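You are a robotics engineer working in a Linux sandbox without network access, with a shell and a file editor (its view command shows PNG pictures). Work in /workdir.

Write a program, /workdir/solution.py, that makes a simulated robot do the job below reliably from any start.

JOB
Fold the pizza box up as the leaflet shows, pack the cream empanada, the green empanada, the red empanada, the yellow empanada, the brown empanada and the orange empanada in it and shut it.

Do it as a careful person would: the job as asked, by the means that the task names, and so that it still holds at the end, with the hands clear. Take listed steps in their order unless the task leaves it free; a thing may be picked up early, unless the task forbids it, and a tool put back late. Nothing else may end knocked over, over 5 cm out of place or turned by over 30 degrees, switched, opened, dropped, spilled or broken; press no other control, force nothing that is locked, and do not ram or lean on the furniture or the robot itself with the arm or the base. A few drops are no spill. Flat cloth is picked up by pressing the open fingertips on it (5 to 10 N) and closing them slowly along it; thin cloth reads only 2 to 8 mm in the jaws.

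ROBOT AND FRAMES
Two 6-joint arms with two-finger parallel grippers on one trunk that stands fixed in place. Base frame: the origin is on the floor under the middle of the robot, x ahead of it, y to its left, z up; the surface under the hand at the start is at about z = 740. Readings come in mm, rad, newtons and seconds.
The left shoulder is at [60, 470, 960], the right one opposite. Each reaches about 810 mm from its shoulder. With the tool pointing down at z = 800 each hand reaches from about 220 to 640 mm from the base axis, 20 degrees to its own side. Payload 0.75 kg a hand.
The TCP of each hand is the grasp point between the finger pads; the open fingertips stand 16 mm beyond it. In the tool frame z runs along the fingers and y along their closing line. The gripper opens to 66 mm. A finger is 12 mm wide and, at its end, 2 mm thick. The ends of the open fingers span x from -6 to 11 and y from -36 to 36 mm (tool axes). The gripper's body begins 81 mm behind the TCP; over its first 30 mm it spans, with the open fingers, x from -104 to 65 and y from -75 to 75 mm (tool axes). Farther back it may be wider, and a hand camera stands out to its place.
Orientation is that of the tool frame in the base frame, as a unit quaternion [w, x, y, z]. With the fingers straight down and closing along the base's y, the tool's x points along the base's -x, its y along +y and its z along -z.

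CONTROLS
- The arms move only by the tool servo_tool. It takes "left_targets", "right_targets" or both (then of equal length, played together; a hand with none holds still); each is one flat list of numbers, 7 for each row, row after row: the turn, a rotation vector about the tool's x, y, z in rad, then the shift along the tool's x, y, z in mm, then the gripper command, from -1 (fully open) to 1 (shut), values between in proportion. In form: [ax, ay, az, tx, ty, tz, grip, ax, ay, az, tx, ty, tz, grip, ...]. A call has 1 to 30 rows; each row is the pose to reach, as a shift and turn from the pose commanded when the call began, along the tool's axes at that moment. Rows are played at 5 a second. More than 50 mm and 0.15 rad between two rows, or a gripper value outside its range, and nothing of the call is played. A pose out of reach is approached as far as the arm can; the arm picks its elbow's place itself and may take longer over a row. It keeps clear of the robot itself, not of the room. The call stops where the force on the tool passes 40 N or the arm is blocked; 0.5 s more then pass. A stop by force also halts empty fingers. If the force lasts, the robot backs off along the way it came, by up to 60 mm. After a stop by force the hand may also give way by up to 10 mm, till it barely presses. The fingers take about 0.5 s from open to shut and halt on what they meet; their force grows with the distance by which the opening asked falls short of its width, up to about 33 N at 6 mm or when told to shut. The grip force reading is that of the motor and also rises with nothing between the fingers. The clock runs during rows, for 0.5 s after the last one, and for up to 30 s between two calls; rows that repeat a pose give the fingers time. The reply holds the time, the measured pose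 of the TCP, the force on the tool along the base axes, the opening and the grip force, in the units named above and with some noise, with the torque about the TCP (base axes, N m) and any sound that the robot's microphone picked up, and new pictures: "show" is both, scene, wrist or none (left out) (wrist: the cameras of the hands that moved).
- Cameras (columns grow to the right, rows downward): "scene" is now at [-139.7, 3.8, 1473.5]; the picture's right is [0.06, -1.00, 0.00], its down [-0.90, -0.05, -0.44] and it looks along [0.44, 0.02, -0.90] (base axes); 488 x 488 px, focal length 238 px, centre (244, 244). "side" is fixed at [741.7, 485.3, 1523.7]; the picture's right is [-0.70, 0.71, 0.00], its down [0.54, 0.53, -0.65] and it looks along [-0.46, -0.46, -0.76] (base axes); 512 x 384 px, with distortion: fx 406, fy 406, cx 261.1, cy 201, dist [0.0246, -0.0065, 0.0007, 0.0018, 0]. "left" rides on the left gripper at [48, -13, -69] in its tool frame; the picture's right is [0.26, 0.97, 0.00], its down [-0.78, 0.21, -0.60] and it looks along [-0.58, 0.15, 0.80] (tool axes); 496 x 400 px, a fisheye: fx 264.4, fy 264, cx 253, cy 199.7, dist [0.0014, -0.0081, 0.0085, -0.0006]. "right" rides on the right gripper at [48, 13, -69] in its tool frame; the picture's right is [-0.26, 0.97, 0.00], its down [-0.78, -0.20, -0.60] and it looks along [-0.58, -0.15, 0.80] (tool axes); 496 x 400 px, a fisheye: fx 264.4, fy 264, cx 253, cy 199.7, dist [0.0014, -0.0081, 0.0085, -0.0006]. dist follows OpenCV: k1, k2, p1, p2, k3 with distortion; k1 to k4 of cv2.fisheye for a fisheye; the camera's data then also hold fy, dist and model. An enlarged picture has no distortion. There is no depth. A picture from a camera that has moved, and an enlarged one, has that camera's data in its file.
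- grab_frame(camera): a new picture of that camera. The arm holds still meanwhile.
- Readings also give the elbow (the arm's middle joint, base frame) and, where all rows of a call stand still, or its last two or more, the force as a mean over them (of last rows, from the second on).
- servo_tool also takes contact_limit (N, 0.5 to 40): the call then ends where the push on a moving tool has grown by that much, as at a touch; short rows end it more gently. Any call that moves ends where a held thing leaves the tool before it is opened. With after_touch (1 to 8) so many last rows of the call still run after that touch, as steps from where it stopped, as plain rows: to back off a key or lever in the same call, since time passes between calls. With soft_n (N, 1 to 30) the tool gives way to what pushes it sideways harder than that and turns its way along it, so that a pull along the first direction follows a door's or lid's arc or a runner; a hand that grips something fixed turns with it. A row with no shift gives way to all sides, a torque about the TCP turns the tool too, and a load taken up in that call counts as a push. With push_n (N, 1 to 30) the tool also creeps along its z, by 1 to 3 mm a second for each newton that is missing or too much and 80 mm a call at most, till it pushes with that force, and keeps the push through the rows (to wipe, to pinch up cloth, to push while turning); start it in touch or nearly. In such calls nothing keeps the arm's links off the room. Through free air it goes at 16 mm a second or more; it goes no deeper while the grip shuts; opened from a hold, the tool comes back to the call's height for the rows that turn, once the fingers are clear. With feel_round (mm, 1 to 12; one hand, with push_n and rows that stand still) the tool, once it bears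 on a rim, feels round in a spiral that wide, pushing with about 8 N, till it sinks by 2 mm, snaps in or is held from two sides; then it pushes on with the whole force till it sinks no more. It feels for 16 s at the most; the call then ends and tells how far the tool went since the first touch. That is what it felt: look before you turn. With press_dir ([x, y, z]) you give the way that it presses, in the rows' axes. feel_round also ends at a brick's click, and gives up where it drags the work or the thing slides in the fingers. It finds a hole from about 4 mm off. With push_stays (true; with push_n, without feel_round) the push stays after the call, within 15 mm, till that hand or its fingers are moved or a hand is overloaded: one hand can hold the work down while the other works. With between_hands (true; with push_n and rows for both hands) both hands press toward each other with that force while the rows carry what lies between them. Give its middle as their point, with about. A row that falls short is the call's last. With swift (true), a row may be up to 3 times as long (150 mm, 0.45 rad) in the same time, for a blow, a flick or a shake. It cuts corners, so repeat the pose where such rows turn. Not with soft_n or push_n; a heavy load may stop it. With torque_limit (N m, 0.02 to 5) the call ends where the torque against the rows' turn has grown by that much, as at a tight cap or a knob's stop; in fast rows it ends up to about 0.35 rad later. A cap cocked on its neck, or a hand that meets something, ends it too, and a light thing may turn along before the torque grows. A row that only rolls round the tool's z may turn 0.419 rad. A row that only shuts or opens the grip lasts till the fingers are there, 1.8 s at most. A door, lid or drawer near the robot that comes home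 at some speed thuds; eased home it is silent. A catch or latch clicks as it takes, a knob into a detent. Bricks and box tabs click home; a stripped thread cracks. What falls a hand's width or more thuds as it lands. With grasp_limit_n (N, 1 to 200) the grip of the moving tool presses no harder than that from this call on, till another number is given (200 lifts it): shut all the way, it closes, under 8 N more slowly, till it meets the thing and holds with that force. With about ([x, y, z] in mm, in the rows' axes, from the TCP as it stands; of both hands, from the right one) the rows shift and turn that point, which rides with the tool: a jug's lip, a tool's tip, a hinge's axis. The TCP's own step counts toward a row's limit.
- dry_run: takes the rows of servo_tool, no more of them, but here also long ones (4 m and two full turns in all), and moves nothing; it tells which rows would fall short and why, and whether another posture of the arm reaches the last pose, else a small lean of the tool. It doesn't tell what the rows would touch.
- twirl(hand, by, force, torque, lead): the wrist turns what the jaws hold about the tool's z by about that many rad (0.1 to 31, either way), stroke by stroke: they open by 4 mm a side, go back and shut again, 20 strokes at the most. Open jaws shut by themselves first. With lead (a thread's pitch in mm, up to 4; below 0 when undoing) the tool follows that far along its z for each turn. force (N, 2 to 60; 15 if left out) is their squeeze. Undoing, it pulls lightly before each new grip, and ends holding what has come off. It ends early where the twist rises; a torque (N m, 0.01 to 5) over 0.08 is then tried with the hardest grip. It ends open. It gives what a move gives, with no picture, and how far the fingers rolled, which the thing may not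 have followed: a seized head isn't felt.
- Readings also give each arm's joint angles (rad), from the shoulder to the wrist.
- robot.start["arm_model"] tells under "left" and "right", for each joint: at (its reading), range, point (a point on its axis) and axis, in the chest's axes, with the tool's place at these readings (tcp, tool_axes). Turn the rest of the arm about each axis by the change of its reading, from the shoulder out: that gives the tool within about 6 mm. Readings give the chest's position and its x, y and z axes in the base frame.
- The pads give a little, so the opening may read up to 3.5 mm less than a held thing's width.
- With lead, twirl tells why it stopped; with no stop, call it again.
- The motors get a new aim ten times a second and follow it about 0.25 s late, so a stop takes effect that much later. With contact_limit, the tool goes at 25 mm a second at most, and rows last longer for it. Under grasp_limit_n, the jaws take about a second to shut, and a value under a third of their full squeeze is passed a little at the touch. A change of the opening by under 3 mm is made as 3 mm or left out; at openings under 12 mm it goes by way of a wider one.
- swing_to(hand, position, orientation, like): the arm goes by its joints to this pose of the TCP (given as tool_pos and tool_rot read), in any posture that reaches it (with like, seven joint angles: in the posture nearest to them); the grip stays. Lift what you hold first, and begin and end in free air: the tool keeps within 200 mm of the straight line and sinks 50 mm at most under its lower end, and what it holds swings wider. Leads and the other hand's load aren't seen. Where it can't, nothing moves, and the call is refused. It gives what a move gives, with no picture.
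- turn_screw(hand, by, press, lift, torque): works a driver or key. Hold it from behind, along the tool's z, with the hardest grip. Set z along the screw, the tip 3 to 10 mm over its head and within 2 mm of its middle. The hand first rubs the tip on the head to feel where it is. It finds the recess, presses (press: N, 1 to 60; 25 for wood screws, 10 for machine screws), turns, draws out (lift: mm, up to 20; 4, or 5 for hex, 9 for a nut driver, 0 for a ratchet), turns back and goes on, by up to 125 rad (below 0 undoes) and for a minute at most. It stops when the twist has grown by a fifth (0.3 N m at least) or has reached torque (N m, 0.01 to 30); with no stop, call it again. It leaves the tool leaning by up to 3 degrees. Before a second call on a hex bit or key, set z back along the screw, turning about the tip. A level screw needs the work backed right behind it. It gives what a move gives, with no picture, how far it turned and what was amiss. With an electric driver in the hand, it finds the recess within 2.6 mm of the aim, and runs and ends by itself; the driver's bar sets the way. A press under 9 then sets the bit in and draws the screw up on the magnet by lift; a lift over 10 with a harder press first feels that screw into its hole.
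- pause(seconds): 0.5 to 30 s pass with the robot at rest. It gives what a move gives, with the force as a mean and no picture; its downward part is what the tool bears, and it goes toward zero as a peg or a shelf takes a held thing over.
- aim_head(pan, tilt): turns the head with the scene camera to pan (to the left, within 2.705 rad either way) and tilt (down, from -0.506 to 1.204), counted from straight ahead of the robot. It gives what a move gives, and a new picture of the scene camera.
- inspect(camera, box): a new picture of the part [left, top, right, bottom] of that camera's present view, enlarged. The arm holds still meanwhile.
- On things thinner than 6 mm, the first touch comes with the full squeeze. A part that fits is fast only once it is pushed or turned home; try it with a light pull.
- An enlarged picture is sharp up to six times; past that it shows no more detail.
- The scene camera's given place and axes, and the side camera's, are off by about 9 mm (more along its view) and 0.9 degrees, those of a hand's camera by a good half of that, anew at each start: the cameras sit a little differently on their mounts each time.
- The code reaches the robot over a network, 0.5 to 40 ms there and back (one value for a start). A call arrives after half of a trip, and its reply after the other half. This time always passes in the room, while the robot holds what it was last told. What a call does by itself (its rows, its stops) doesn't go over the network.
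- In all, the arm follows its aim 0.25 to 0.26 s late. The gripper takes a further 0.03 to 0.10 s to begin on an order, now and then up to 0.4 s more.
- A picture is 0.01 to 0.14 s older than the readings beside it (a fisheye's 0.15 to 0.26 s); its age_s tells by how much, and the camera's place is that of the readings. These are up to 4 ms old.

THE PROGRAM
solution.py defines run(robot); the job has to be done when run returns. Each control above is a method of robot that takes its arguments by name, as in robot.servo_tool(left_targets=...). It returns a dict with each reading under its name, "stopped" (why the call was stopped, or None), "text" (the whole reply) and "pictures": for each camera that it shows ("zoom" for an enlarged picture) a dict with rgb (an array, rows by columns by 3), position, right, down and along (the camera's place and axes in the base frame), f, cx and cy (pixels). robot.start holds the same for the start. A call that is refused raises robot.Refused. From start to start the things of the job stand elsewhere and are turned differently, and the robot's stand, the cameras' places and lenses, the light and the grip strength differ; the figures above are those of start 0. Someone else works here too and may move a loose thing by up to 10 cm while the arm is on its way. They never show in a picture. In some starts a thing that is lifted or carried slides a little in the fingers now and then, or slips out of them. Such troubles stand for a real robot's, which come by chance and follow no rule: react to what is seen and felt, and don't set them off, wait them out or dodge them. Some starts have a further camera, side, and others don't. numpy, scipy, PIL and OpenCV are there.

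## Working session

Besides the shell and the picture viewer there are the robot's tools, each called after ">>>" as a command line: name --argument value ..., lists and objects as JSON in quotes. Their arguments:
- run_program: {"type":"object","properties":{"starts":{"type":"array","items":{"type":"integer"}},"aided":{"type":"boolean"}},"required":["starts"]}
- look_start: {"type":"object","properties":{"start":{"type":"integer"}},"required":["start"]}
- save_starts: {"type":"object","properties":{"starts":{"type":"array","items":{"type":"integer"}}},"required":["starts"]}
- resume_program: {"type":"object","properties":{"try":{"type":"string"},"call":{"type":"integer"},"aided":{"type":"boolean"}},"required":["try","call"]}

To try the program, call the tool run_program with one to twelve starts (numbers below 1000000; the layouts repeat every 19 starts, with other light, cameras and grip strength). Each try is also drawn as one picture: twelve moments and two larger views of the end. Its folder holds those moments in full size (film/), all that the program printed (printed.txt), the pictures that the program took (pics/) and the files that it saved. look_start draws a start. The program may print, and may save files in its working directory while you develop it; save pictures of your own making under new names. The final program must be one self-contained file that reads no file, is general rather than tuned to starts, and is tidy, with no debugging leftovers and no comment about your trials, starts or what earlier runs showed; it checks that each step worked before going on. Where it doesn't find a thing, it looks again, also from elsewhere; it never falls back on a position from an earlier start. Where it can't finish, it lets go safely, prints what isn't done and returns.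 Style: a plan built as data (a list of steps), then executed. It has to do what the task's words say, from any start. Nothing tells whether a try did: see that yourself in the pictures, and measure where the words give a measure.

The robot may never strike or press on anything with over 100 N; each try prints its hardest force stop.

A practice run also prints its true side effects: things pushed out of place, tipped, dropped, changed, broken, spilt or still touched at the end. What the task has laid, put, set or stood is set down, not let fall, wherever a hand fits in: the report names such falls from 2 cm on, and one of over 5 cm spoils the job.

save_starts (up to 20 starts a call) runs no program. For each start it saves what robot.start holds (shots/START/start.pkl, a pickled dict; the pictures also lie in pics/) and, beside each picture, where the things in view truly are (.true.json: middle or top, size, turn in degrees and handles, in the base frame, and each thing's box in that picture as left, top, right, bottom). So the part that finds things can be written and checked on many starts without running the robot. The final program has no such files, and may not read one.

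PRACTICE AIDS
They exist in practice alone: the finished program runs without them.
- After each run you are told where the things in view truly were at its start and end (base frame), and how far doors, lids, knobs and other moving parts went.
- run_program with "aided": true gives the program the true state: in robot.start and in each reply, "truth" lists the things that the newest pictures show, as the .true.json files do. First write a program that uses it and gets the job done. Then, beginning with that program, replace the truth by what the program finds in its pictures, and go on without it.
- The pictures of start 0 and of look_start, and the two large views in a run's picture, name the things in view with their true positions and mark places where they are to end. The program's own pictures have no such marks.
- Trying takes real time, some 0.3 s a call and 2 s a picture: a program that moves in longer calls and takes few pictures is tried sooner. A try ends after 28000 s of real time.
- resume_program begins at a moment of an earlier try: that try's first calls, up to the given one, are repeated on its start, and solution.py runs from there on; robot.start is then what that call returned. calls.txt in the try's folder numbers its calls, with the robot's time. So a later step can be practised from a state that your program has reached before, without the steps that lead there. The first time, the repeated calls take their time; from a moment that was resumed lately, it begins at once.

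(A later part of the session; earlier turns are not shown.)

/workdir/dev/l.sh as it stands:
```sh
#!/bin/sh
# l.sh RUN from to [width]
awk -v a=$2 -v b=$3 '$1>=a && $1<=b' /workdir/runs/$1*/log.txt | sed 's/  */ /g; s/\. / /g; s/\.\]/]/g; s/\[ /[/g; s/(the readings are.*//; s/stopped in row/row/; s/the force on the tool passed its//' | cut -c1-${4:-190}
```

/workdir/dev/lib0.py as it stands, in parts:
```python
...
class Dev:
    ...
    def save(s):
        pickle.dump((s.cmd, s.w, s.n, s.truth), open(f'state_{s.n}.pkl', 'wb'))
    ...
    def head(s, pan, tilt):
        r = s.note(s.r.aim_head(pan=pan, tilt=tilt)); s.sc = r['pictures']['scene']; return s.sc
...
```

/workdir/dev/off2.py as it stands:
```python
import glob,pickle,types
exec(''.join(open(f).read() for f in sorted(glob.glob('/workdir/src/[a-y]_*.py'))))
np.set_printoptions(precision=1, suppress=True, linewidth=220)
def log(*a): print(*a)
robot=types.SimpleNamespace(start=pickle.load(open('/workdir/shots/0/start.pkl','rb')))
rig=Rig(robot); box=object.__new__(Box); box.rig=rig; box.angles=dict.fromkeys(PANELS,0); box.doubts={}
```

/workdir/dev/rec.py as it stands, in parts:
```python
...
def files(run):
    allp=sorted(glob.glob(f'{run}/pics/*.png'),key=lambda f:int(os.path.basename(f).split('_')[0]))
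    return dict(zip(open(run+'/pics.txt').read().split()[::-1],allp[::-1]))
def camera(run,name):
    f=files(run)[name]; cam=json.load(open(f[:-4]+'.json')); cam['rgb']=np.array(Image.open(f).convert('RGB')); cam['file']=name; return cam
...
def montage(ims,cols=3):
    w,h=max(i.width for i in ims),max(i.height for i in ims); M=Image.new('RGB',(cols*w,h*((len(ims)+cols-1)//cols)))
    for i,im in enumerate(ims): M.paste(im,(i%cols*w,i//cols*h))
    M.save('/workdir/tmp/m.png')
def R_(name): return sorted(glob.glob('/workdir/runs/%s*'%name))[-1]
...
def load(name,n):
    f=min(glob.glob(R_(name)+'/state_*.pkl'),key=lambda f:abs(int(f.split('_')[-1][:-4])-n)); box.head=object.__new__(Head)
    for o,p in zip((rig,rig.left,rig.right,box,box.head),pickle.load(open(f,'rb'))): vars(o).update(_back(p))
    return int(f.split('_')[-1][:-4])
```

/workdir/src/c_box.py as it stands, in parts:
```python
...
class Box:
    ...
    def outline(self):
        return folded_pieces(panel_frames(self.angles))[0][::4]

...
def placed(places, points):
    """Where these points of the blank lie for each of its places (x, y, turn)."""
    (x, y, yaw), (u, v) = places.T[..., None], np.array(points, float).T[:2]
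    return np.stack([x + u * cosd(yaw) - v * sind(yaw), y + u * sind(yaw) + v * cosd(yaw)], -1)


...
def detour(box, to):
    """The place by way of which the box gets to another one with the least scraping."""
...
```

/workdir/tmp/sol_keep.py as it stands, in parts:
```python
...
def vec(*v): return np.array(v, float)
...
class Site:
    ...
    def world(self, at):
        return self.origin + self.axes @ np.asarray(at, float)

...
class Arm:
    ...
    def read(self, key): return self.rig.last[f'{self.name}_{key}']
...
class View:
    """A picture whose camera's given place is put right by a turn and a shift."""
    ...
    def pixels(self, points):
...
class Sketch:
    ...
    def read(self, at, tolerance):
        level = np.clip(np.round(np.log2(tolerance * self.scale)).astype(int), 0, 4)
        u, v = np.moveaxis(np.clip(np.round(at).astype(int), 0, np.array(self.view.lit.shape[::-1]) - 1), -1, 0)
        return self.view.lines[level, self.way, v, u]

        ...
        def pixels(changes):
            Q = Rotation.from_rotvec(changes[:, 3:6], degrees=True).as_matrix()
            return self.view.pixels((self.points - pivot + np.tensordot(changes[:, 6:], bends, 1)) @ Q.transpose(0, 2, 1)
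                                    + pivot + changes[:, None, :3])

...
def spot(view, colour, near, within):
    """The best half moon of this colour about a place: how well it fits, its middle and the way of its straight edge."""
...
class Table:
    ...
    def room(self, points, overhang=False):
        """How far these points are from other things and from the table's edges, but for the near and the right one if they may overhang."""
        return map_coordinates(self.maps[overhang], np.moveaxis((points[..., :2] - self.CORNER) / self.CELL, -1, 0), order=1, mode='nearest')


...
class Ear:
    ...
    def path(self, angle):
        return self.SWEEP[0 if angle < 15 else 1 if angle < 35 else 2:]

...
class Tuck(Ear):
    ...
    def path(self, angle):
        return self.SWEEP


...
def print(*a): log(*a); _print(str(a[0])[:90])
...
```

>>> resume_program --try "147_start71" --call 763 --aided true

```text
start 71: the program ran to its end; ended at 1341 s after 147 calls; force stops 2, the hardest at 45 N; side effects: none; picture: runs/150_start71/film.png
truly, at the start (base frame, mm): pizza box middle [379.0, -256.0, 742.0], turned 167.0 degrees; empanada middle [325.0, 106.0, 756.0], turned -159.0 degrees; pizza box inside top [379.0, -258.0, 743.0], turned 167.0 degrees; empanada middle [419.0, 134.0, 755.0], turned -169.0 degrees; empanada middle [347.0, 31.0, 757.0], turned -166.0 degrees; empanada middle [442.0, 59.0, 756.0], turned -156.0 degrees; empanada middle [369.0, -44.0, 757.0], turned -158.0 degrees; empanada middle [464.0, -16.0, 757.0], turned -167.0 degrees; baking sheet middle [394.0, 46.0, 746.0], turned -163.0 degrees; pizza box left side middle [502.0, -285.0, 742.0], turned to -0.0 degrees (shut 90.0, open 0.0); pizza box left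 back ear middle [471.0, -412.0, 742.0], turned to 0.0 degrees (shut 90.0, open 0.0); pizza box back wall middle [349.0, -384.0, 742.0], turned to 0.0 degrees (shut 90.0, open 0.0); pizza box inner wall middle [422.0, -76.0, 742.0], turned to -0.0 degrees (shut 90.0, open 0.0); pizza box right front ear middle [288.0, -99.0, 742.0], turned to -0.0 degrees (shut 90.0, open 0.0); pizza box wall top middle [416.0, -102.0, 742.0], turned to -0.0 degrees (shut 90.0, open 0.0); pizza box front wall middle [409.0, -129.0, 742.0], turned to 0.0 degrees (shut 90.0, open 0.0)
truly, at the end (base frame, mm): pizza box middle [504.0, -221.0, 741.0], turned 179.0 degrees; empanada middle [325.0, 112.0, 754.0], turned -160.0 degrees; pizza box inside top [504.0, -223.0, 743.0], turned 179.0 degrees; empanada middle [420.0, 139.0, 754.0], turned -171.0 degrees; empanada middle [346.0, 37.0, 754.0], turned -167.0 degrees; empanada middle [441.0, 64.0, 754.0], turned -158.0 degrees; empanada middle [367.0, -38.0, 754.0], turned -159.0 degrees; empanada middle [461.0, -11.0, 754.0], turned -169.0 degrees; pizza box lid flap middle [497.0, -576.0, 829.0], turned to 53.0 degrees (shut 90.0, open 0.0); pizza box right lid wing middle [403.0, -468.0, 802.0], turned to 93.4 degrees (shut 90.0, open 0.0); pizza box lid middle [499.0, -471.0, 783.0], turned to -1.4 degrees (shut 90.0, open 0.0); right succulent trough middle [585.0, 535.0, 798.0], turned -90.0 degrees; pizza box left lid wing middle [595.0, -471.0, 803.0], turned to 92.7 degrees (shut 90.0, open 0.0); pizza box right back ear middle [427.0, -321.0, 766.0], turned to 93.2 degrees (shut 90.0, open 0.0)
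truly, parts that move: pizza box left side turns from 90 (shut) to 0 (open) degrees: -0 at the start, -0 to 148 on the way, 88.9 at the end; pizza box left back ear turns from 90 (shut) to 0 (open) degrees: 0 at the start, -28.2 to 162.4 on the way, 83 at the end; pizza box back wall turns from 90 (shut) to 0 (open) degrees: 0 at the start, -6.9 to 54.1 on the way, 17.2 at the end; pizza box inner wall turns from 90 (shut) to 0 (open) degrees: -0 at the start, -0 to 134.8 on the way, 97.3 at the end; pizza box right front ear turns from 90 (shut) to 0 (open) degrees: -0 at the start, -25.2 to 153.1 on the way, 89.6 at the end; pizza box wall top turns from 90 (shut) to 0 (open) degrees: -0 at the start, -0.2 to 83.3 on the way, 81.7 at the end; pizza box front wall turns from 90 (shut) to 0 (open) degrees: 0 at the start, -6.5 to 90.6 on the way, 89.5 at the end; pizza box left front ear turns from 90 (shut) to 0 (open) degrees: -0 at the start, -27.8 to 134.8 on the way, 89.6 at the end
0 troubles
```

```bash
cd /workdir; ls runs/149_start75 runs/150_start71 | tr '\n' ' '; grep -a -v "track\|look" runs/150_start71/log.txt | cut -c1-150 | head -70; cat tmp/plansim.txt
```

```text
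runs/149_start75: calls.txt film film.png pics printed.txt solution.py  runs/150_start71: calls.txt film film.png log.txt pics pics.txt printed.txt recs.pkl solution.py state_763.pkl state_791.pkl state_806.pkl state_827.pkl state_840.pkl state_856.pkl state_869.pkl state_892.pkl state_907.pkl 763 STEP raise the back wall  sim 1113 real 1542 [351 -231 3 t0] fs=89 ns=89 front=90 top=82 inner=97 back=14 ffe=90 nfe=90 fbe=83 nbe=93
763 arranged [ 343.2 -230.9    2.7] strain 0.0 crowd 0.0
772    measure back 12/14
774       > back_up l [-8.  4. 28.] w0 g23 F[-2.  5.  2.] [351 -231 3 t0] top=82 back=14' 
776       > take r [   4. -485.  113.] w60 g0 F[ 1. -1.  1.] [351 -231 3 t0] top=82 back=14' 
778       > take r [   1. -452.   68.] w60 g0 F[ 1. -0.  2.] [351 -231 3 t0] top=82 back=14 
780       > take r [  -0. -467.   63.] w3 g14 F[ 2. -2. -2.] [354 -229 2 t0] top=82 back=14 flap=30 
783       > swing_lid r [   1. -435.  139.] w3 g14 F[-3.  0.  1.] [358 -234 2 t0] top=82 back=29 lid=3 flap=30 
785       > let_go r [   0. -450.  209.] w26 g0 F[-0. -0. -2.] [358 -233 2 t0] top=82 back=14' lid=3' flap=15 
787       > leave l [-27. 114. 146.] w0 g23 F[ 2. -3. -3.] [358 -233 2 t0] top=82 back=20 flap=15 
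791    measure back 22/21 lid 0/-2 flap 2/15 BAD
791 STEP bend the far wing up  sim 1153 real 1612 [358 -233 2 t0] fs=89 ns=89 flap=15 front=90 top=82 inner=97 back=21 ffe=90 nfe=90 fbe=84 nbe=93
791 arranged [ 350.3 -232.9    2.1] strain 1.6 crowd 0.0
796    measure back 20/21
806    measure fw 40/44 back 22/23
806 far wing w3.3 g15 to 112 w2.0 g33 F[ 4. -2. -1.] => 40 [400 -217 -6 t0] fs=89 ns=89' fw=44 flap=14 front=90' top=82' inner=97' back=23 ffe=90' nfe
806 STEP fold the far wing in  sim 1179 real 1654 [400 -217 -6 t0] fs=89 ns=89 fw=44 flap=14 front=90 top=82 inner=97 back=23 ffe=90 nfe=90 fbe=83 nbe
806 arranged [ 392.5 -216.3   -6.1] strain 0.0 crowd 0.0
827    measure fw 92/93
827 far wing flatten to 155 d27 w12/13 g0 F 10,16 10,17 6,26 5,27 6,25 => 92 [400 -216 -6 t0] fs=89 ns=89' fw=93 flap=14 front=90' top=82' inner=97' b
827 STEP bend the near wing up  sim 1216 real 1714 [400 -216 -6 t0] fs=89 ns=89 fw=93 flap=14 front=90 top=82 inner=97 back=18 lid=-2 ffe=90 nfe=90 fb
840 arranged [ 514.8 -216.    -6.9] strain 0.0 crowd 0.0
846    measure back 16/18
856    measure nw 56/56 back 14/16
856 near wing w4.6 g21 to 112 w2.0 g33 F[-3.  0.  3.] => 56 [494 -205 -2 t0] fs=89' ns=89 fw=93 nw=56 flap=14 front=90' top=82' inner=97' back=16 lid=
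856 STEP fold the near wing in  sim 1262 real 1781 [494 -205 -2 t0] fs=89 ns=89 fw=93 nw=56 flap=14 front=90 top=82 inner=97 back=16 lid=-4 ffe=90 nfe
869 arranged [ 500.5 -217.3   -2.4] strain 0.0 crowd 0.0
892    measure nw 95/93
892 near wing flatten to 164 d34 w11/11 g0 F 14,22 16,28 15,26 16,26 15,25 => 95 [507 -218 -2 t0] fs=89' ns=89 fw=93 nw=93 flap=14 front=90' top=82' i
892 STEP fold the flap in  sim 1312 real 1860 [507 -218 -2 t0] fs=89 ns=89 fw=93 nw=93 flap=14 front=90 top=82 inner=97 back=16 lid=-2 ffe=90 nfe=90 f
892 arranged [ 498.5 -217.6   -2.2] strain 0.0 crowd 0.0
897    measure back 14/16
907    measure flap 54/53 back 16/17
907 flap w2.0 g33 to 118 w2.6 g33 F[-4. -2.  7.] => 54 [504 -221 -1 t0] fs=89' ns=89' fw=93 nw=93 flap=53 front=90' top=82' inner=97' back=17 ffe=90' 
907 STEP the end now  sim 1338 real 1901 [504 -221 -1 t0] fs=89 ns=89 fw=93 nw=93 flap=53 front=90 top=82 inner=97 back=17 ffe=90 nfe=90 fbe=83 nbe=93
910 END sim 1341 real 1904 [504 -221 -1 t0] fs=89' ns=89' fw=93 nw=93 flap=53 front=90' top=82' inner=97' back=17 ffe=90' nfe=90' fbe=83 nbe=93
 0  sns:(396,-124,-7)e0.12 rfwo:(324,-220,-7)L634 sbts:sd(372,-36,0)L494 moves 9
 1  rfwo:(372,-228,0)L656 sbts:d(364,-44,0)L495 moves 7
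 2  rfwo:d(372,-212,3)L640 sbts:sd(340,-140,4)L560 moves 11
 3  rfwo:(388,-244,8)L673 sbts:d(380,-36,8)L491 moves 7
 4  rfwo:(364,-236,0)L660 sbts:d(372,-36,0)L494 moves 6
 5  rfwo:(364,-236,0)L660 sbts:sd(340,-60,4)L491 moves 9
 6  rfwo:d(356,-228,8)L644 sbts:sd(332,-140,4)L557 moves 11
 7  rfwo:d(356,-212,0)L635 sbts:sd(340,-108,4)L532 moves 12
 8  rfwo:sd(340,-324,4)L728 bbwu:d(356,-300,4)!19/0L712 sbts:d(356,-284,-8)!27/0L706 moves 15
 9  rfwo:d(356,-212,0)L635 sbts:d(364,-36,0)L489 moves 8
10  rfwo:d(348,-212,0)L631 sbts:sd(340,-124,4)L546 moves 13
11  rfwo:d(356,-204,-3)L630 sbts:d(340,-60,4)L491 moves 8
12  rfwo:(372,-228,0)L656 sbts:sd(332,-132,4)L550 moves 9
13  tnbei:d(436,-252,-16)!0/22 rfwo:d(348,-220,0)L638 bbwu:dsd(348,-196,8)!2/10L612 sbts:sd(332,-172,4)!7/0L585 moves 16
14  rfwo:d(340,-260,4)L669 bbwu:(364,-228,4)!9/0L650 sbts:d(332,-220,4)!14/0L629 moves 11
15  rfwo:(348,-236,-6)L658 sbts:sd(348,-60,4)L495 moves 8
16  rfwo:d(356,-228,8)L644 sbts:sd(332,-132,4)L550 moves 10
17  rfwo:(348,-244,-5)L664 sbts:sd(340,-76,4)L505 moves 11
18  rfwo:d(356,-228,8)L644 sbts:sd(332,-180,4)!8/1L593 moves 11
```

```bash
cd /workdir; grep -a "STEP\|arranged" runs/147_start70/log.txt | cut -c1-75 | sed -n '16,30p'; echo; grep -a "STEP\|arranged" runs/147_start74/log.txt | cut -c1-75 | tail -28; cat dev/rec.py
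```

```text
390 STEP raise the near side  sim 582 real 1020 [385 -281 -18 t0] fs=92 ns=
390 arranged [ 380.8 -282.3  -17.6] strain 0.0 crowd 0.0
472 STEP turn the near front ear in  sim 716 real 1258 [397 -278 -9 t0] fs=
472 arranged [ 392.7 -279.1   -8.6] strain 0.0 crowd 0.0
493 STEP turn the near back ear in  sim 750 real 1313 [396 -277 -9 t0] fs=9
552 arranged [ 422.8 -269.5  -21.4] strain 10.6 crowd 14.5
572 STEP turn the far back ear in  sim 865 real 1490 [416 -264 -19 t0] fs=9
585 arranged [ 360.2 -275.7  -17.3] strain 0.0 crowd 0.0
605 STEP turn the far front ear in  sim 914 real 1570 [363 -276 -18 t0] fs=
605 arranged [ 358.6 -278.   -17.5] strain 0.0 crowd 0.0
625 STEP crease the inner wall  sim 945 real 1622 [360 -283 -18 t0] fs=77 n
635 arranged [ 358.9 -283.7   -0.1] strain 1.5 crowd 0.0
687 STEP crease the inner wall 1 sim 1037 real 1786 [369 -291 1 t0] fs=79 n
703 arranged [ 335.5 -277.1    2.4] strain 0.0 crowd 0.0
733 STEP fold the inner wall up  sim 1102 real 1895 [342 -286 3 t0] fs=79 n

666 STEP tuck the far back ear in  sim 1031 real 1839 [365 -218 4 t0] fs=89
666 arranged [ 361.1 -217.1    3.8] strain 0.0 crowd 0.0
685 STEP tuck the near back ear in  sim 1060 real 1892 [368 -218 4 t0] fs=8
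685 arranged [ 364.1 -216.5    4. ] strain 0.0 crowd 0.0
705 STEP bend the back wall up  sim 1091 real 1945 [351 -214 3 t0] fs=89 ns
718 arranged [ 340.  -127.9    2.7] strain 0.2 crowd 0.0
750 STEP bend the far wing up  sim 1166 real 2072 [346 -135 3 t0] fs=89 ns=
750 arranged [ 342.2 -134.     2.5] strain 0.0 crowd 0.0
765 STEP fold the far wing in  sim 1192 real 2115 [356 -128 0 t0] fs=89 ns=
765 arranged [ 352.6 -127.     0.1] strain 0.0 crowd 0.0
787 STEP bend the near wing up  sim 1232 real 2184 [355 -128 0 t0] fs=89 ns
799 arranged [ 483.4 -181.5   -0.1] strain 0.0 crowd 0.0
815 STEP fold the near wing in  sim 1278 real 2258 [471 -173 3 t0] fs=89 ns
815 arranged [ 467.3 -172.5    3. ] strain 0.0 crowd 0.0
836 STEP fold the flap in  sim 1312 real 2317 [470 -173 3 t0] fs=89 ns=89 f
836 arranged [ 466.4 -172.4    3.3] strain 0.0 crowd 0.0
851 STEP raise the back wall  sim 1338 real 2362 [469 -174 4 t0] fs=89 ns=8
851 arranged [ 465.4 -173.3    3.6] strain 0.0 crowd 0.0
866 STEP slide the box to the sheet  sim 1370 real 2418 [468 -175 4 t0] fs=
878 arranged [342.3 -74.9   3.6] strain 2.4 crowd 0.4
882 STEP pack the cream empanada  sim 1394 real 2450 [346 -76 4 t0] fs=89 n
909 STEP pack the green empanada  sim 1426 real 2500 [349 -75 3 t0] fs=89 n
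933 STEP pack the red empanada  sim 1458 real 2546 [349 -75 3 t0] fs=89 ns=
957 STEP pack the yellow empanada  sim 1490 real 2593 [349 -75 3 t0] fs=89 
981 STEP pack the brown empanada  sim 1522 real 2636 [345 -75 4 t0] fs=89 n
983 STEP pack the brown empanada 1 sim 1522 real 2640 [345 -75 4 t0] fs=89 
986 STEP pack the brown empanada 2 sim 1522 real 2647 [345 -75 4 t0] fs=89 
989 STEP pack the brown empanada 3 sim 1522 real 2656 [345 -75 4 t0] fs=89 
"""offline access to recorded fits and measures"""
exec(open('/workdir/dev/off2.py').read())
import json,os,sys
from PIL import Image,ImageDraw
def records(run):
    f=open(run+'/recs.pkl','rb')
    while True:
        try: yield pickle.load(f)
        except Exception: return
@functools.lru_cache(None)
def files(run):
    allp=sorted(glob.glob(f'{run}/pics/*.png'),key=lambda f:int(os.path.basename(f).split('_')[0]))
    return dict(zip(open(run+'/pics.txt').read().split()[::-1],allp[::-1]))
def camera(run,name):
    f=files(run)[name]; cam=json.load(open(f[:-4]+'.json')); cam['rgb']=np.array(Image.open(f).convert('RGB')); cam['file']=name; return cam
def view_of(run,rec):
    v=View(camera(run,rec[0])); v.p,v.R=rec[1],rec[2]; return v
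def sketch_of(run,rec,without=()): return Sketch(view_of(run,rec),*rec[3:6],without)
def overlay(k,text='',S=480):
    im=Image.fromarray(k.view.rgb); z=S/im.width; im=im.resize((S,int(im.height*z))); d=ImageDraw.Draw(im)
    at=k.view.pixels(k.points); r=k.read(at,1.2)
    for (u,v),q in zip(at*z,r): d.ellipse((u-1.3,v-1.3,u+1.3,v+1.3),fill=(0,255,0) if q>.4 else (255,0,0))
    d.text((3,3),text,fill=(255,0,255)); return im
def montage(ims,cols=3):
    w,h=max(i.width for i in ims),max(i.height for i in ims); M=Image.new('RGB',(cols*w,h*((len(ims)+cols-1)//cols)))
    for i,im in enumerate(ims): M.paste(im,(i%cols*w,i//cols*h))
    M.save('/workdir/tmp/m.png')
def R_(name): return sorted(glob.glob('/workdir/runs/%s*'%name))[-1]
def _back(v):
    if isinstance(v, tuple) and len(v) == 3 and isinstance(v[0], str) and v[0] == '#':
        o = object.__new__(globals()[v[1]]); vars(o).update(_back(v[2])); return o
    if isinstance(v, (list, tuple)): return type(v)(_back(x) for x in v)
    if isinstance(v, dict): return {k: _back(x) for k, x in v.items()}
    return v
def load(name,n):
    f=min(glob.glob(R_(name)+'/state_*.pkl'),key=lambda f:abs(int(f.split('_')[-1][:-4])-n)); box.head=object.__new__(Head)
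    for o,p in zip((rig,rig.left,rig.right,box,box.head),pickle.load(open(f,'rb'))): vars(o).update(_back(p))
    return int(f.split('_')[-1][:-4])
```

```bash
cd /workdir; cat dev/m.py | head -20; ls runs/147_start74/pics | grep png | awk -F_ '$1>=700 && $1<=885' | tr '\n' ' '; sed -n '/^class Table/,$p' src/b_see.py
```

```text
#!/usr/bin/env python3
"""m.py RUN [cols] name name ... -> tmp/m.png montage"""
import sys,glob,os,numpy as np
from PIL import Image,ImageDraw
a=sys.argv[1:]
run=sorted(glob.glob(f'/workdir/runs/{a[0]}*'))[-1] if a[0]!='last' else sorted(glob.glob('/workdir/runs/*'))[-1]
cols=int(a[1]); S=int(a[2]); fs=[]
allp=sorted(glob.glob(f'{run}/pics/*.png'),key=lambda f:int(os.path.basename(f).split('_')[0]))
mine=dict(reversed(list(zip(allp[::-1],open(run+'/pics.txt').read().split()[::-1])))) if os.path.exists(run+'/pics.txt') else {}
for n in a[3:]:
    if mine and n.replace('-','').isdigit(): lo,hi=int(n.split('-')[0]),int(n.split('-')[-1]); fs+=[f for f in mine if lo<=int(mine[f].split('_')[0])<=hi]; continue
    if ':' in n:
        k,lo,hi=n.split(':'); fs+=[f for f in allp if k in os.path.basename(f)][int(lo) if lo else None:int(hi) if hi else None]; continue
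    fs+=sorted(glob.glob(f'{run}/pics/{n}*.png')) or sorted(glob.glob(f'{run}/{n}'))
rows=(len(fs)+cols-1)//cols
M=Image.new('RGB',(cols*S,rows*S))
for i,f in enumerate(fs):
    im=Image.open(f).convert('RGB'); k=S/max(im.size); im=im.resize((int(im.width*k),int(im.height*k)),Image.LANCZOS)
    ImageDraw.Draw(im).text((3,3),mine.get(f,os.path.basename(f)[:-4]),fill=(255,0,255))
    M.paste(im,((i%cols)*S,(i//cols)*S))
719_zoom.png 721_right.png 725_zoom.png 727_right.png 730_right.png 740_zoom.png 742_right.png 745_zoom.png 747_right.png 751_right.png 761_zoom.png 763_right.png 766_zoom.png 768_right.png 776_zoom.png 779_zoom.png 781_right.png 784_zoom.png 786_left.png 807_zoom.png 809_right.png 812_zoom.png 814_right.png 823_zoom.png 825_right.png 828_zoom.png 830_right.png 833_right.png 845_zoom.png 847_right.png 850_zoom.png 852_right.png 860_zoom.png 864_zoom.png 866_right.png 874_zoom.png 876_right.png 878_zoom.png 880_right.png 883_right.png class Table:
    """A map of the bare table top."""

    CORNER, CELL, NEAR_STRIP, RIGHT_STRIP = vec(0, -1200), 5, 290, -620

    def __init__(self, view, known):
        places = grid(np.arange(0, 1000, self.CELL), np.arange(-1200, 700, self.CELL), TABLE)
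        tones, on_card = view.sample(blurred(view.tones, .7) + 9, places), norm(places - known) < 90
        light, red, yellow = np.moveaxis(tones - np.median(tones[on_card], 0), -1, 0)
        wood = (light > -.3) & (np.abs(red - .3 * yellow + .04) < .1) & (np.abs(yellow) < .2)
        parts = cv2.connectedComponents(cv2.morphologyEx(cv2.medianBlur(wood.astype(np.uint8), 5), cv2.MORPH_OPEN, disc(21)))[1]
        bare = (cv2.dilate((parts == np.bincount(parts[on_card]).argmax()).astype(np.uint8), disc(5)) > 0) & (wood | (parts > 0))
        self.maps = [self.CELL * (distance_transform_edt(part) - distance_transform_edt(~part))
                     for part in (bare, bare | (places[..., 0] < self.NEAR_STRIP) | (places[..., 1] < self.RIGHT_STRIP))]

    def room(self, points, overhang=False):
        """How far these points are from other things and from the table's edges, but for the near and the right one if they may overhang."""
        return map_coordinates(self.maps[overhang], np.moveaxis((points[..., :2] - self.CORNER) / self.CELL, -1, 0), order=1, mode='nearest')
```

```bash
cd /workdir; cat > dev/map.py <<'EOF'
exec(open('/workdir/dev/rec.py').read())
ims=[]
for a in sys.argv[2:]:
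    n=load(sys.argv[1],int(a)); T=box.table
    m=np.clip(128+T.maps[1]*4,0,255).astype(np.uint8); m=np.where(T.maps[1]>0,np.maximum(m,170),m)
    im=Image.fromarray(m[::-1,::-1]).convert('RGB').resize((m.shape[1]*3,m.shape[0]*3),Image.NEAREST); d=ImageDraw.Draw(im)
    px=lambda p:((m.shape[1]-1-(p[1]+1200)/5)*3,(m.shape[0]-1-p[0]/5)*3)
    for p in box.outline():
        u,v=px(box.site.world(p)); d.ellipse((u-1,v-1,u+1,v+1),fill=(255,0,0))
    u0,v0=px((750,300)); u1,v1=px((150,-650)); im=im.crop((int(u0),int(v0),int(u1),int(v1))); ImageDraw.Draw(im).text((3,3),str(n),fill=(255,0,255)); ims.append(im)
montage(ims,2)
EOF
python3 dev/map.py 147_start74 718 799; cp tmp/m.png tmp/m2.png; python3 dev/m.py 147_start74 3 380 705-707 718 787-789 799 878 >/dev/null; python3 - <<'EOF'
from PIL import Image
a,b=Image.open('/workdir/tmp/m2.png'),Image.open('/workdir/tmp/m.png')
M=Image.new('RGB',(max(a.width,b.width),a.height+b.height)); M.paste(a,(0,0)); M.paste(b,(0,a.height)); M.save('/workdir/tmp/m.png'); print(M.size)
EOF
```

```text
(1140, 1120)
```

View /workdir/tmp/m.png

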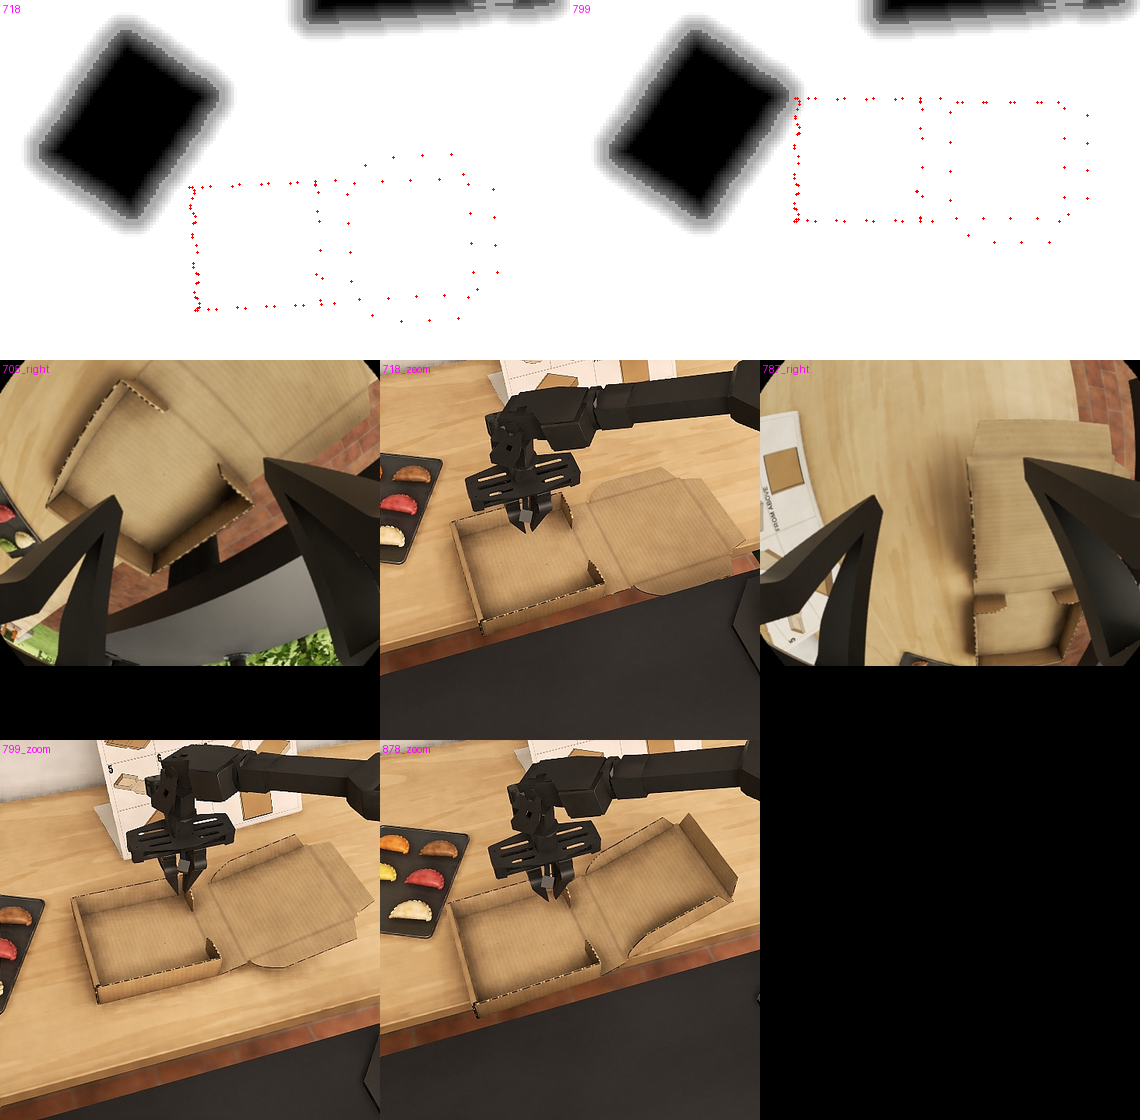

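```bash
cd /workdir; sh dev/l.sh 147_start74 787 799 | cut -c1-130; cat > /tmp/a.py <<'EOF'
exec(open('/workdir/dev/rec.py').read())
load('147_start74',787); here=box.site.origin[:2]
for to in (vec(484,-180),vec(492,-188)):
    via=detour(box,to); pl=np.c_[np.r_[np.linspace(here,via,8),np.linspace(via,to,8)],[0.1]*16]
    print(here,via,np.round(box.table.room(placed(pl,box.outline()),True).min(1)))
EOF
python3 /tmp/a.py; grep -a "baking sheet" -o runs/147_start74/printed.txt | head -1; python3 - <<'EOF'
import glob,json,os
fs=sorted(glob.glob('/workdir/runs/147_start74/pics/*.json'),key=lambda f:int(os.path.basename(f).split('_')[0]))
print(len(fs), [os.path.basename(f) for f in fs[:6]]); print(list(json.load(open(fs[3])).keys()))
EOF
```

```text
787 look right 0.63 [1.2 -3.9 -0.1] [1.4 -1.2 -1.5]
787 measure fw 91/92
787 far wing flatten to 159 d30 w11/12 g0 F 12,15 8,18 0,28 5,23 5,23 => 91 [355 -128 0 t0] fs=89' ns=89' fw=92 front=90 top=81 in
787 STEP bend the near wing up sim 1232 real 2184 [355 -128 0 t0] fs=89 ns=89 fw=92 front=90 top=81 inner=98 back=17 lid=-2 ffe=90
790 track 0.66 [352 -127] -0 err [-3.4 1.4] -0.1
792 look right 0.67 [-1.1 -2.5 -0.3] [0.5 0.4 -1.5]
799 track 0.73 [483 -181] -0 err [-3.6 0.5] -0.1
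799 arranged [483.4 -181.5 -0.1] strain 0.0 crowd 0.0
[ 351.7 -126.7] [ 467.8 -178.3] [40. 37. 33. 31. 25. 23. 22. 17. 17. 17. 16. 15. 14. 13. 13. 13.]
[ 351.7 -126.7] [ 475.4 -184.1] [40. 37. 33. 31. 25. 25. 21. 19. 19. 19. 19. 19. 20. 20. 21. 21.]
221 ['000_left.json', '000_scene.json', '000_side.json', '000_right.json', '001_scene.json', '002_scene.json']
['position', 'right', 'down', 'along', 'f', 'cx', 'cy', 'fy', 'dist', 'model', 'age_s']
```

```bash
cd /workdir; cat > /tmp/a.py <<'EOF'
exec(open('/workdir/dev/rec.py').read())
run=R_('147_start74'); load('147_start74',787)
near=vec(590,0,750)
for name in sorted(files(run),key=lambda n:int(n.split('_')[0])):
    n=int(name.split('_')[0])
    if 'zoom' in name and (n<10 or 600<n<900):
        v=View(camera(run,name),box.head.shift,box.head.Q); u=v.pixels(near)
        if (u>25).all() and (u<len(v.rgb)-25).all():
            s,p,w=spot(v,'brown',near,60); print(n,'%.2f'%s,np.round(p[:2]),w,end=' | ')
EOF
python3 /tmp/a.py; grep -o "empanada middle \[[^]]*\]" runs/147_start74/printed.txt | head -3; ls shots/17/pics | head
```

```text
7 0.71 [580.   4.] 240 | 718 0.75 [612.  30.] 245 | 726 0.77 [612.  32.] 250 | 790 0.36 [612.  28.] 240 | 799 0.65 [612.  30.] 245 | 866 0.70 [612.  30.] 245 | 878 0.76 [612.  32.] 250 | 882 0.75 [612.  32.] 250 | 884 0.75 [612.  30.] 245 | 885 0.75 [612.  30.] 245 | 886 0.75 [612.  30.] 245 | 000_left.json
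000_left.png
000_left.true.json
000_right.json
000_right.png
000_right.true.json
000_scene.json
000_scene.png
000_scene.true.json
000_side.json
```

```bash
cd /workdir; sed -i 's/(n<10 or 600<n<900)/(n<720)/; s/vec(590,0,750)/vec(440,60,750)/; s/brown/cream/' /tmp/a.py; python3 /tmp/a.py; echo; grep -a "STEP\|arranged" runs/147_start74/log.txt | cut -c1-75 | head -30; tail -5 runs/147_start74/printed.txt | cut -c1-200
```

```text
7 0.78 [450.  90.] 240 | 718 0.50 [474.  98.] 245 | 
2 STEP find the blank  sim 1 real 3 [407 -245 -5 t0]
19 STEP draw the blank clear of the sheet  sim 23 real 41 [407 -245 -5 t0]
19 STEP make room beside the sheet  sim 23 real 41 [407 -245 -5 t0]
19 STEP lift the far back ear  sim 23 real 41 [407 -245 -5 t0]
19 arranged [ 403.5 -245.    -5.2] strain 0.0 crowd 0.0
48 STEP start the far side  sim 63 real 113 [409 -242 -2 t0] fbe=12
48 arranged [ 405.2 -241.3   -1.8] strain 0.0 crowd 0.0
76 STEP raise the far side  sim 105 real 188 [407 -241 -2 t0] fs=13 fbe=17
76 arranged [ 404.  -240.8   -1.7] strain 0.0 crowd 0.0
164 STEP lift the near front ear  sim 251 real 457 [400 -242 5 t0] fs=92 ff
177 arranged [ 435.1 -246.2    4.5] strain 0.0 crowd 0.0
232 STEP start the near side  sim 352 real 629 [437 -251 7 t0] fs=91 ffe=-3
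232 arranged [ 433.  -250.1    7. ] strain 0.0 crowd 0.0
258 STEP raise the near side  sim 396 real 703 [445 -246 9 t0] fs=91 ns=9 f
258 arranged [ 441.9 -245.7    8.7] strain 0.0 crowd 0.0
358 STEP turn the near front ear in  sim 559 real 1006 [447 -238 29 t0] fs=
358 arranged [ 443.3 -237.6   28.8] strain 0.0 crowd 0.0
380 STEP turn the near back ear in  sim 595 real 1065 [441 -245 27 t0] fs=9
380 arranged [ 436.5 -244.4   26.5] strain 0.0 crowd 0.0
402 STEP turn the far back ear in  sim 626 real 1118 [432 -243 28 t0] fs=90
413 arranged [ 435.2 -236.2    1.2] strain 0.0 crowd 0.0
432 STEP turn the far front ear in  sim 675 real 1198 [437 -235 -1 t0] fs=8
445 arranged [ 382.8 -255.2   -1.1] strain 0.0 crowd 0.0
464 STEP crease the inner wall  sim 722 real 1277 [386 -258 -1 t0] fs=79 ns
464 arranged [ 382.7 -257.4   -1.2] strain 1.3 crowd 0.0
492 STEP fold the inner wall up  sim 769 real 1358 [389 -271 0 t0] fs=79 ns
492 arranged [ 385.1 -270.6   -0.3] strain 0.0 crowd 0.0
563 STEP raise the front wall  sim 884 real 1563 [397 -276 4 t0] fs=79 ns=9
563 arranged [ 393.3 -275.4    3.9] strain 2.9 crowd 0.0
596 STEP roll the front wall over  sim 928 real 1640 [401 -283 3 t0] fs=76 
Stopped, because the brown empanada is out of reach. Not done: pack the brown empanada; pa
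4 troubles
```

```bash
cd /workdir; cat > dev/red.py <<'EOF'
import glob,sys,numpy as np
from PIL import Image
for run in sys.argv[1:]:
  for r in sorted(glob.glob('/workdir/runs/%s*'%run)):
    print(r.split('/')[-1],end=' ')
    for f in sorted(glob.glob(r+'/film/*.png')):
        a=np.array(Image.open(f).convert('RGB')).astype(int); m=(a[...,0]>110)&(a[...,0]>2.3*a[...,1])&(a[...,0]>2.0*a[...,2])&(a[...,2]>a[...,1]-4)
        v,u=np.nonzero(m); print(f.split('/')[-1][:-4][-9:],(int(np.median(u)),int(np.median(v))) if len(u)>20 else '-',end=' ')
    print()
EOF
python3 dev/red.py 147_start74
```

```text
147_start74 00_0s - 01_36s - 02_83s - 03_137s - 04_221s - 05_349s - 06_566s - 07_701s - 08_867s - 09_1070s - 10_1318s - 11_1534s - 
```

```bash
cd /workdir; python3 dev/m.py 147_start74 3 400 'film/0[035689]*'
```

```text
/workdir/runs/147_start74 6
```

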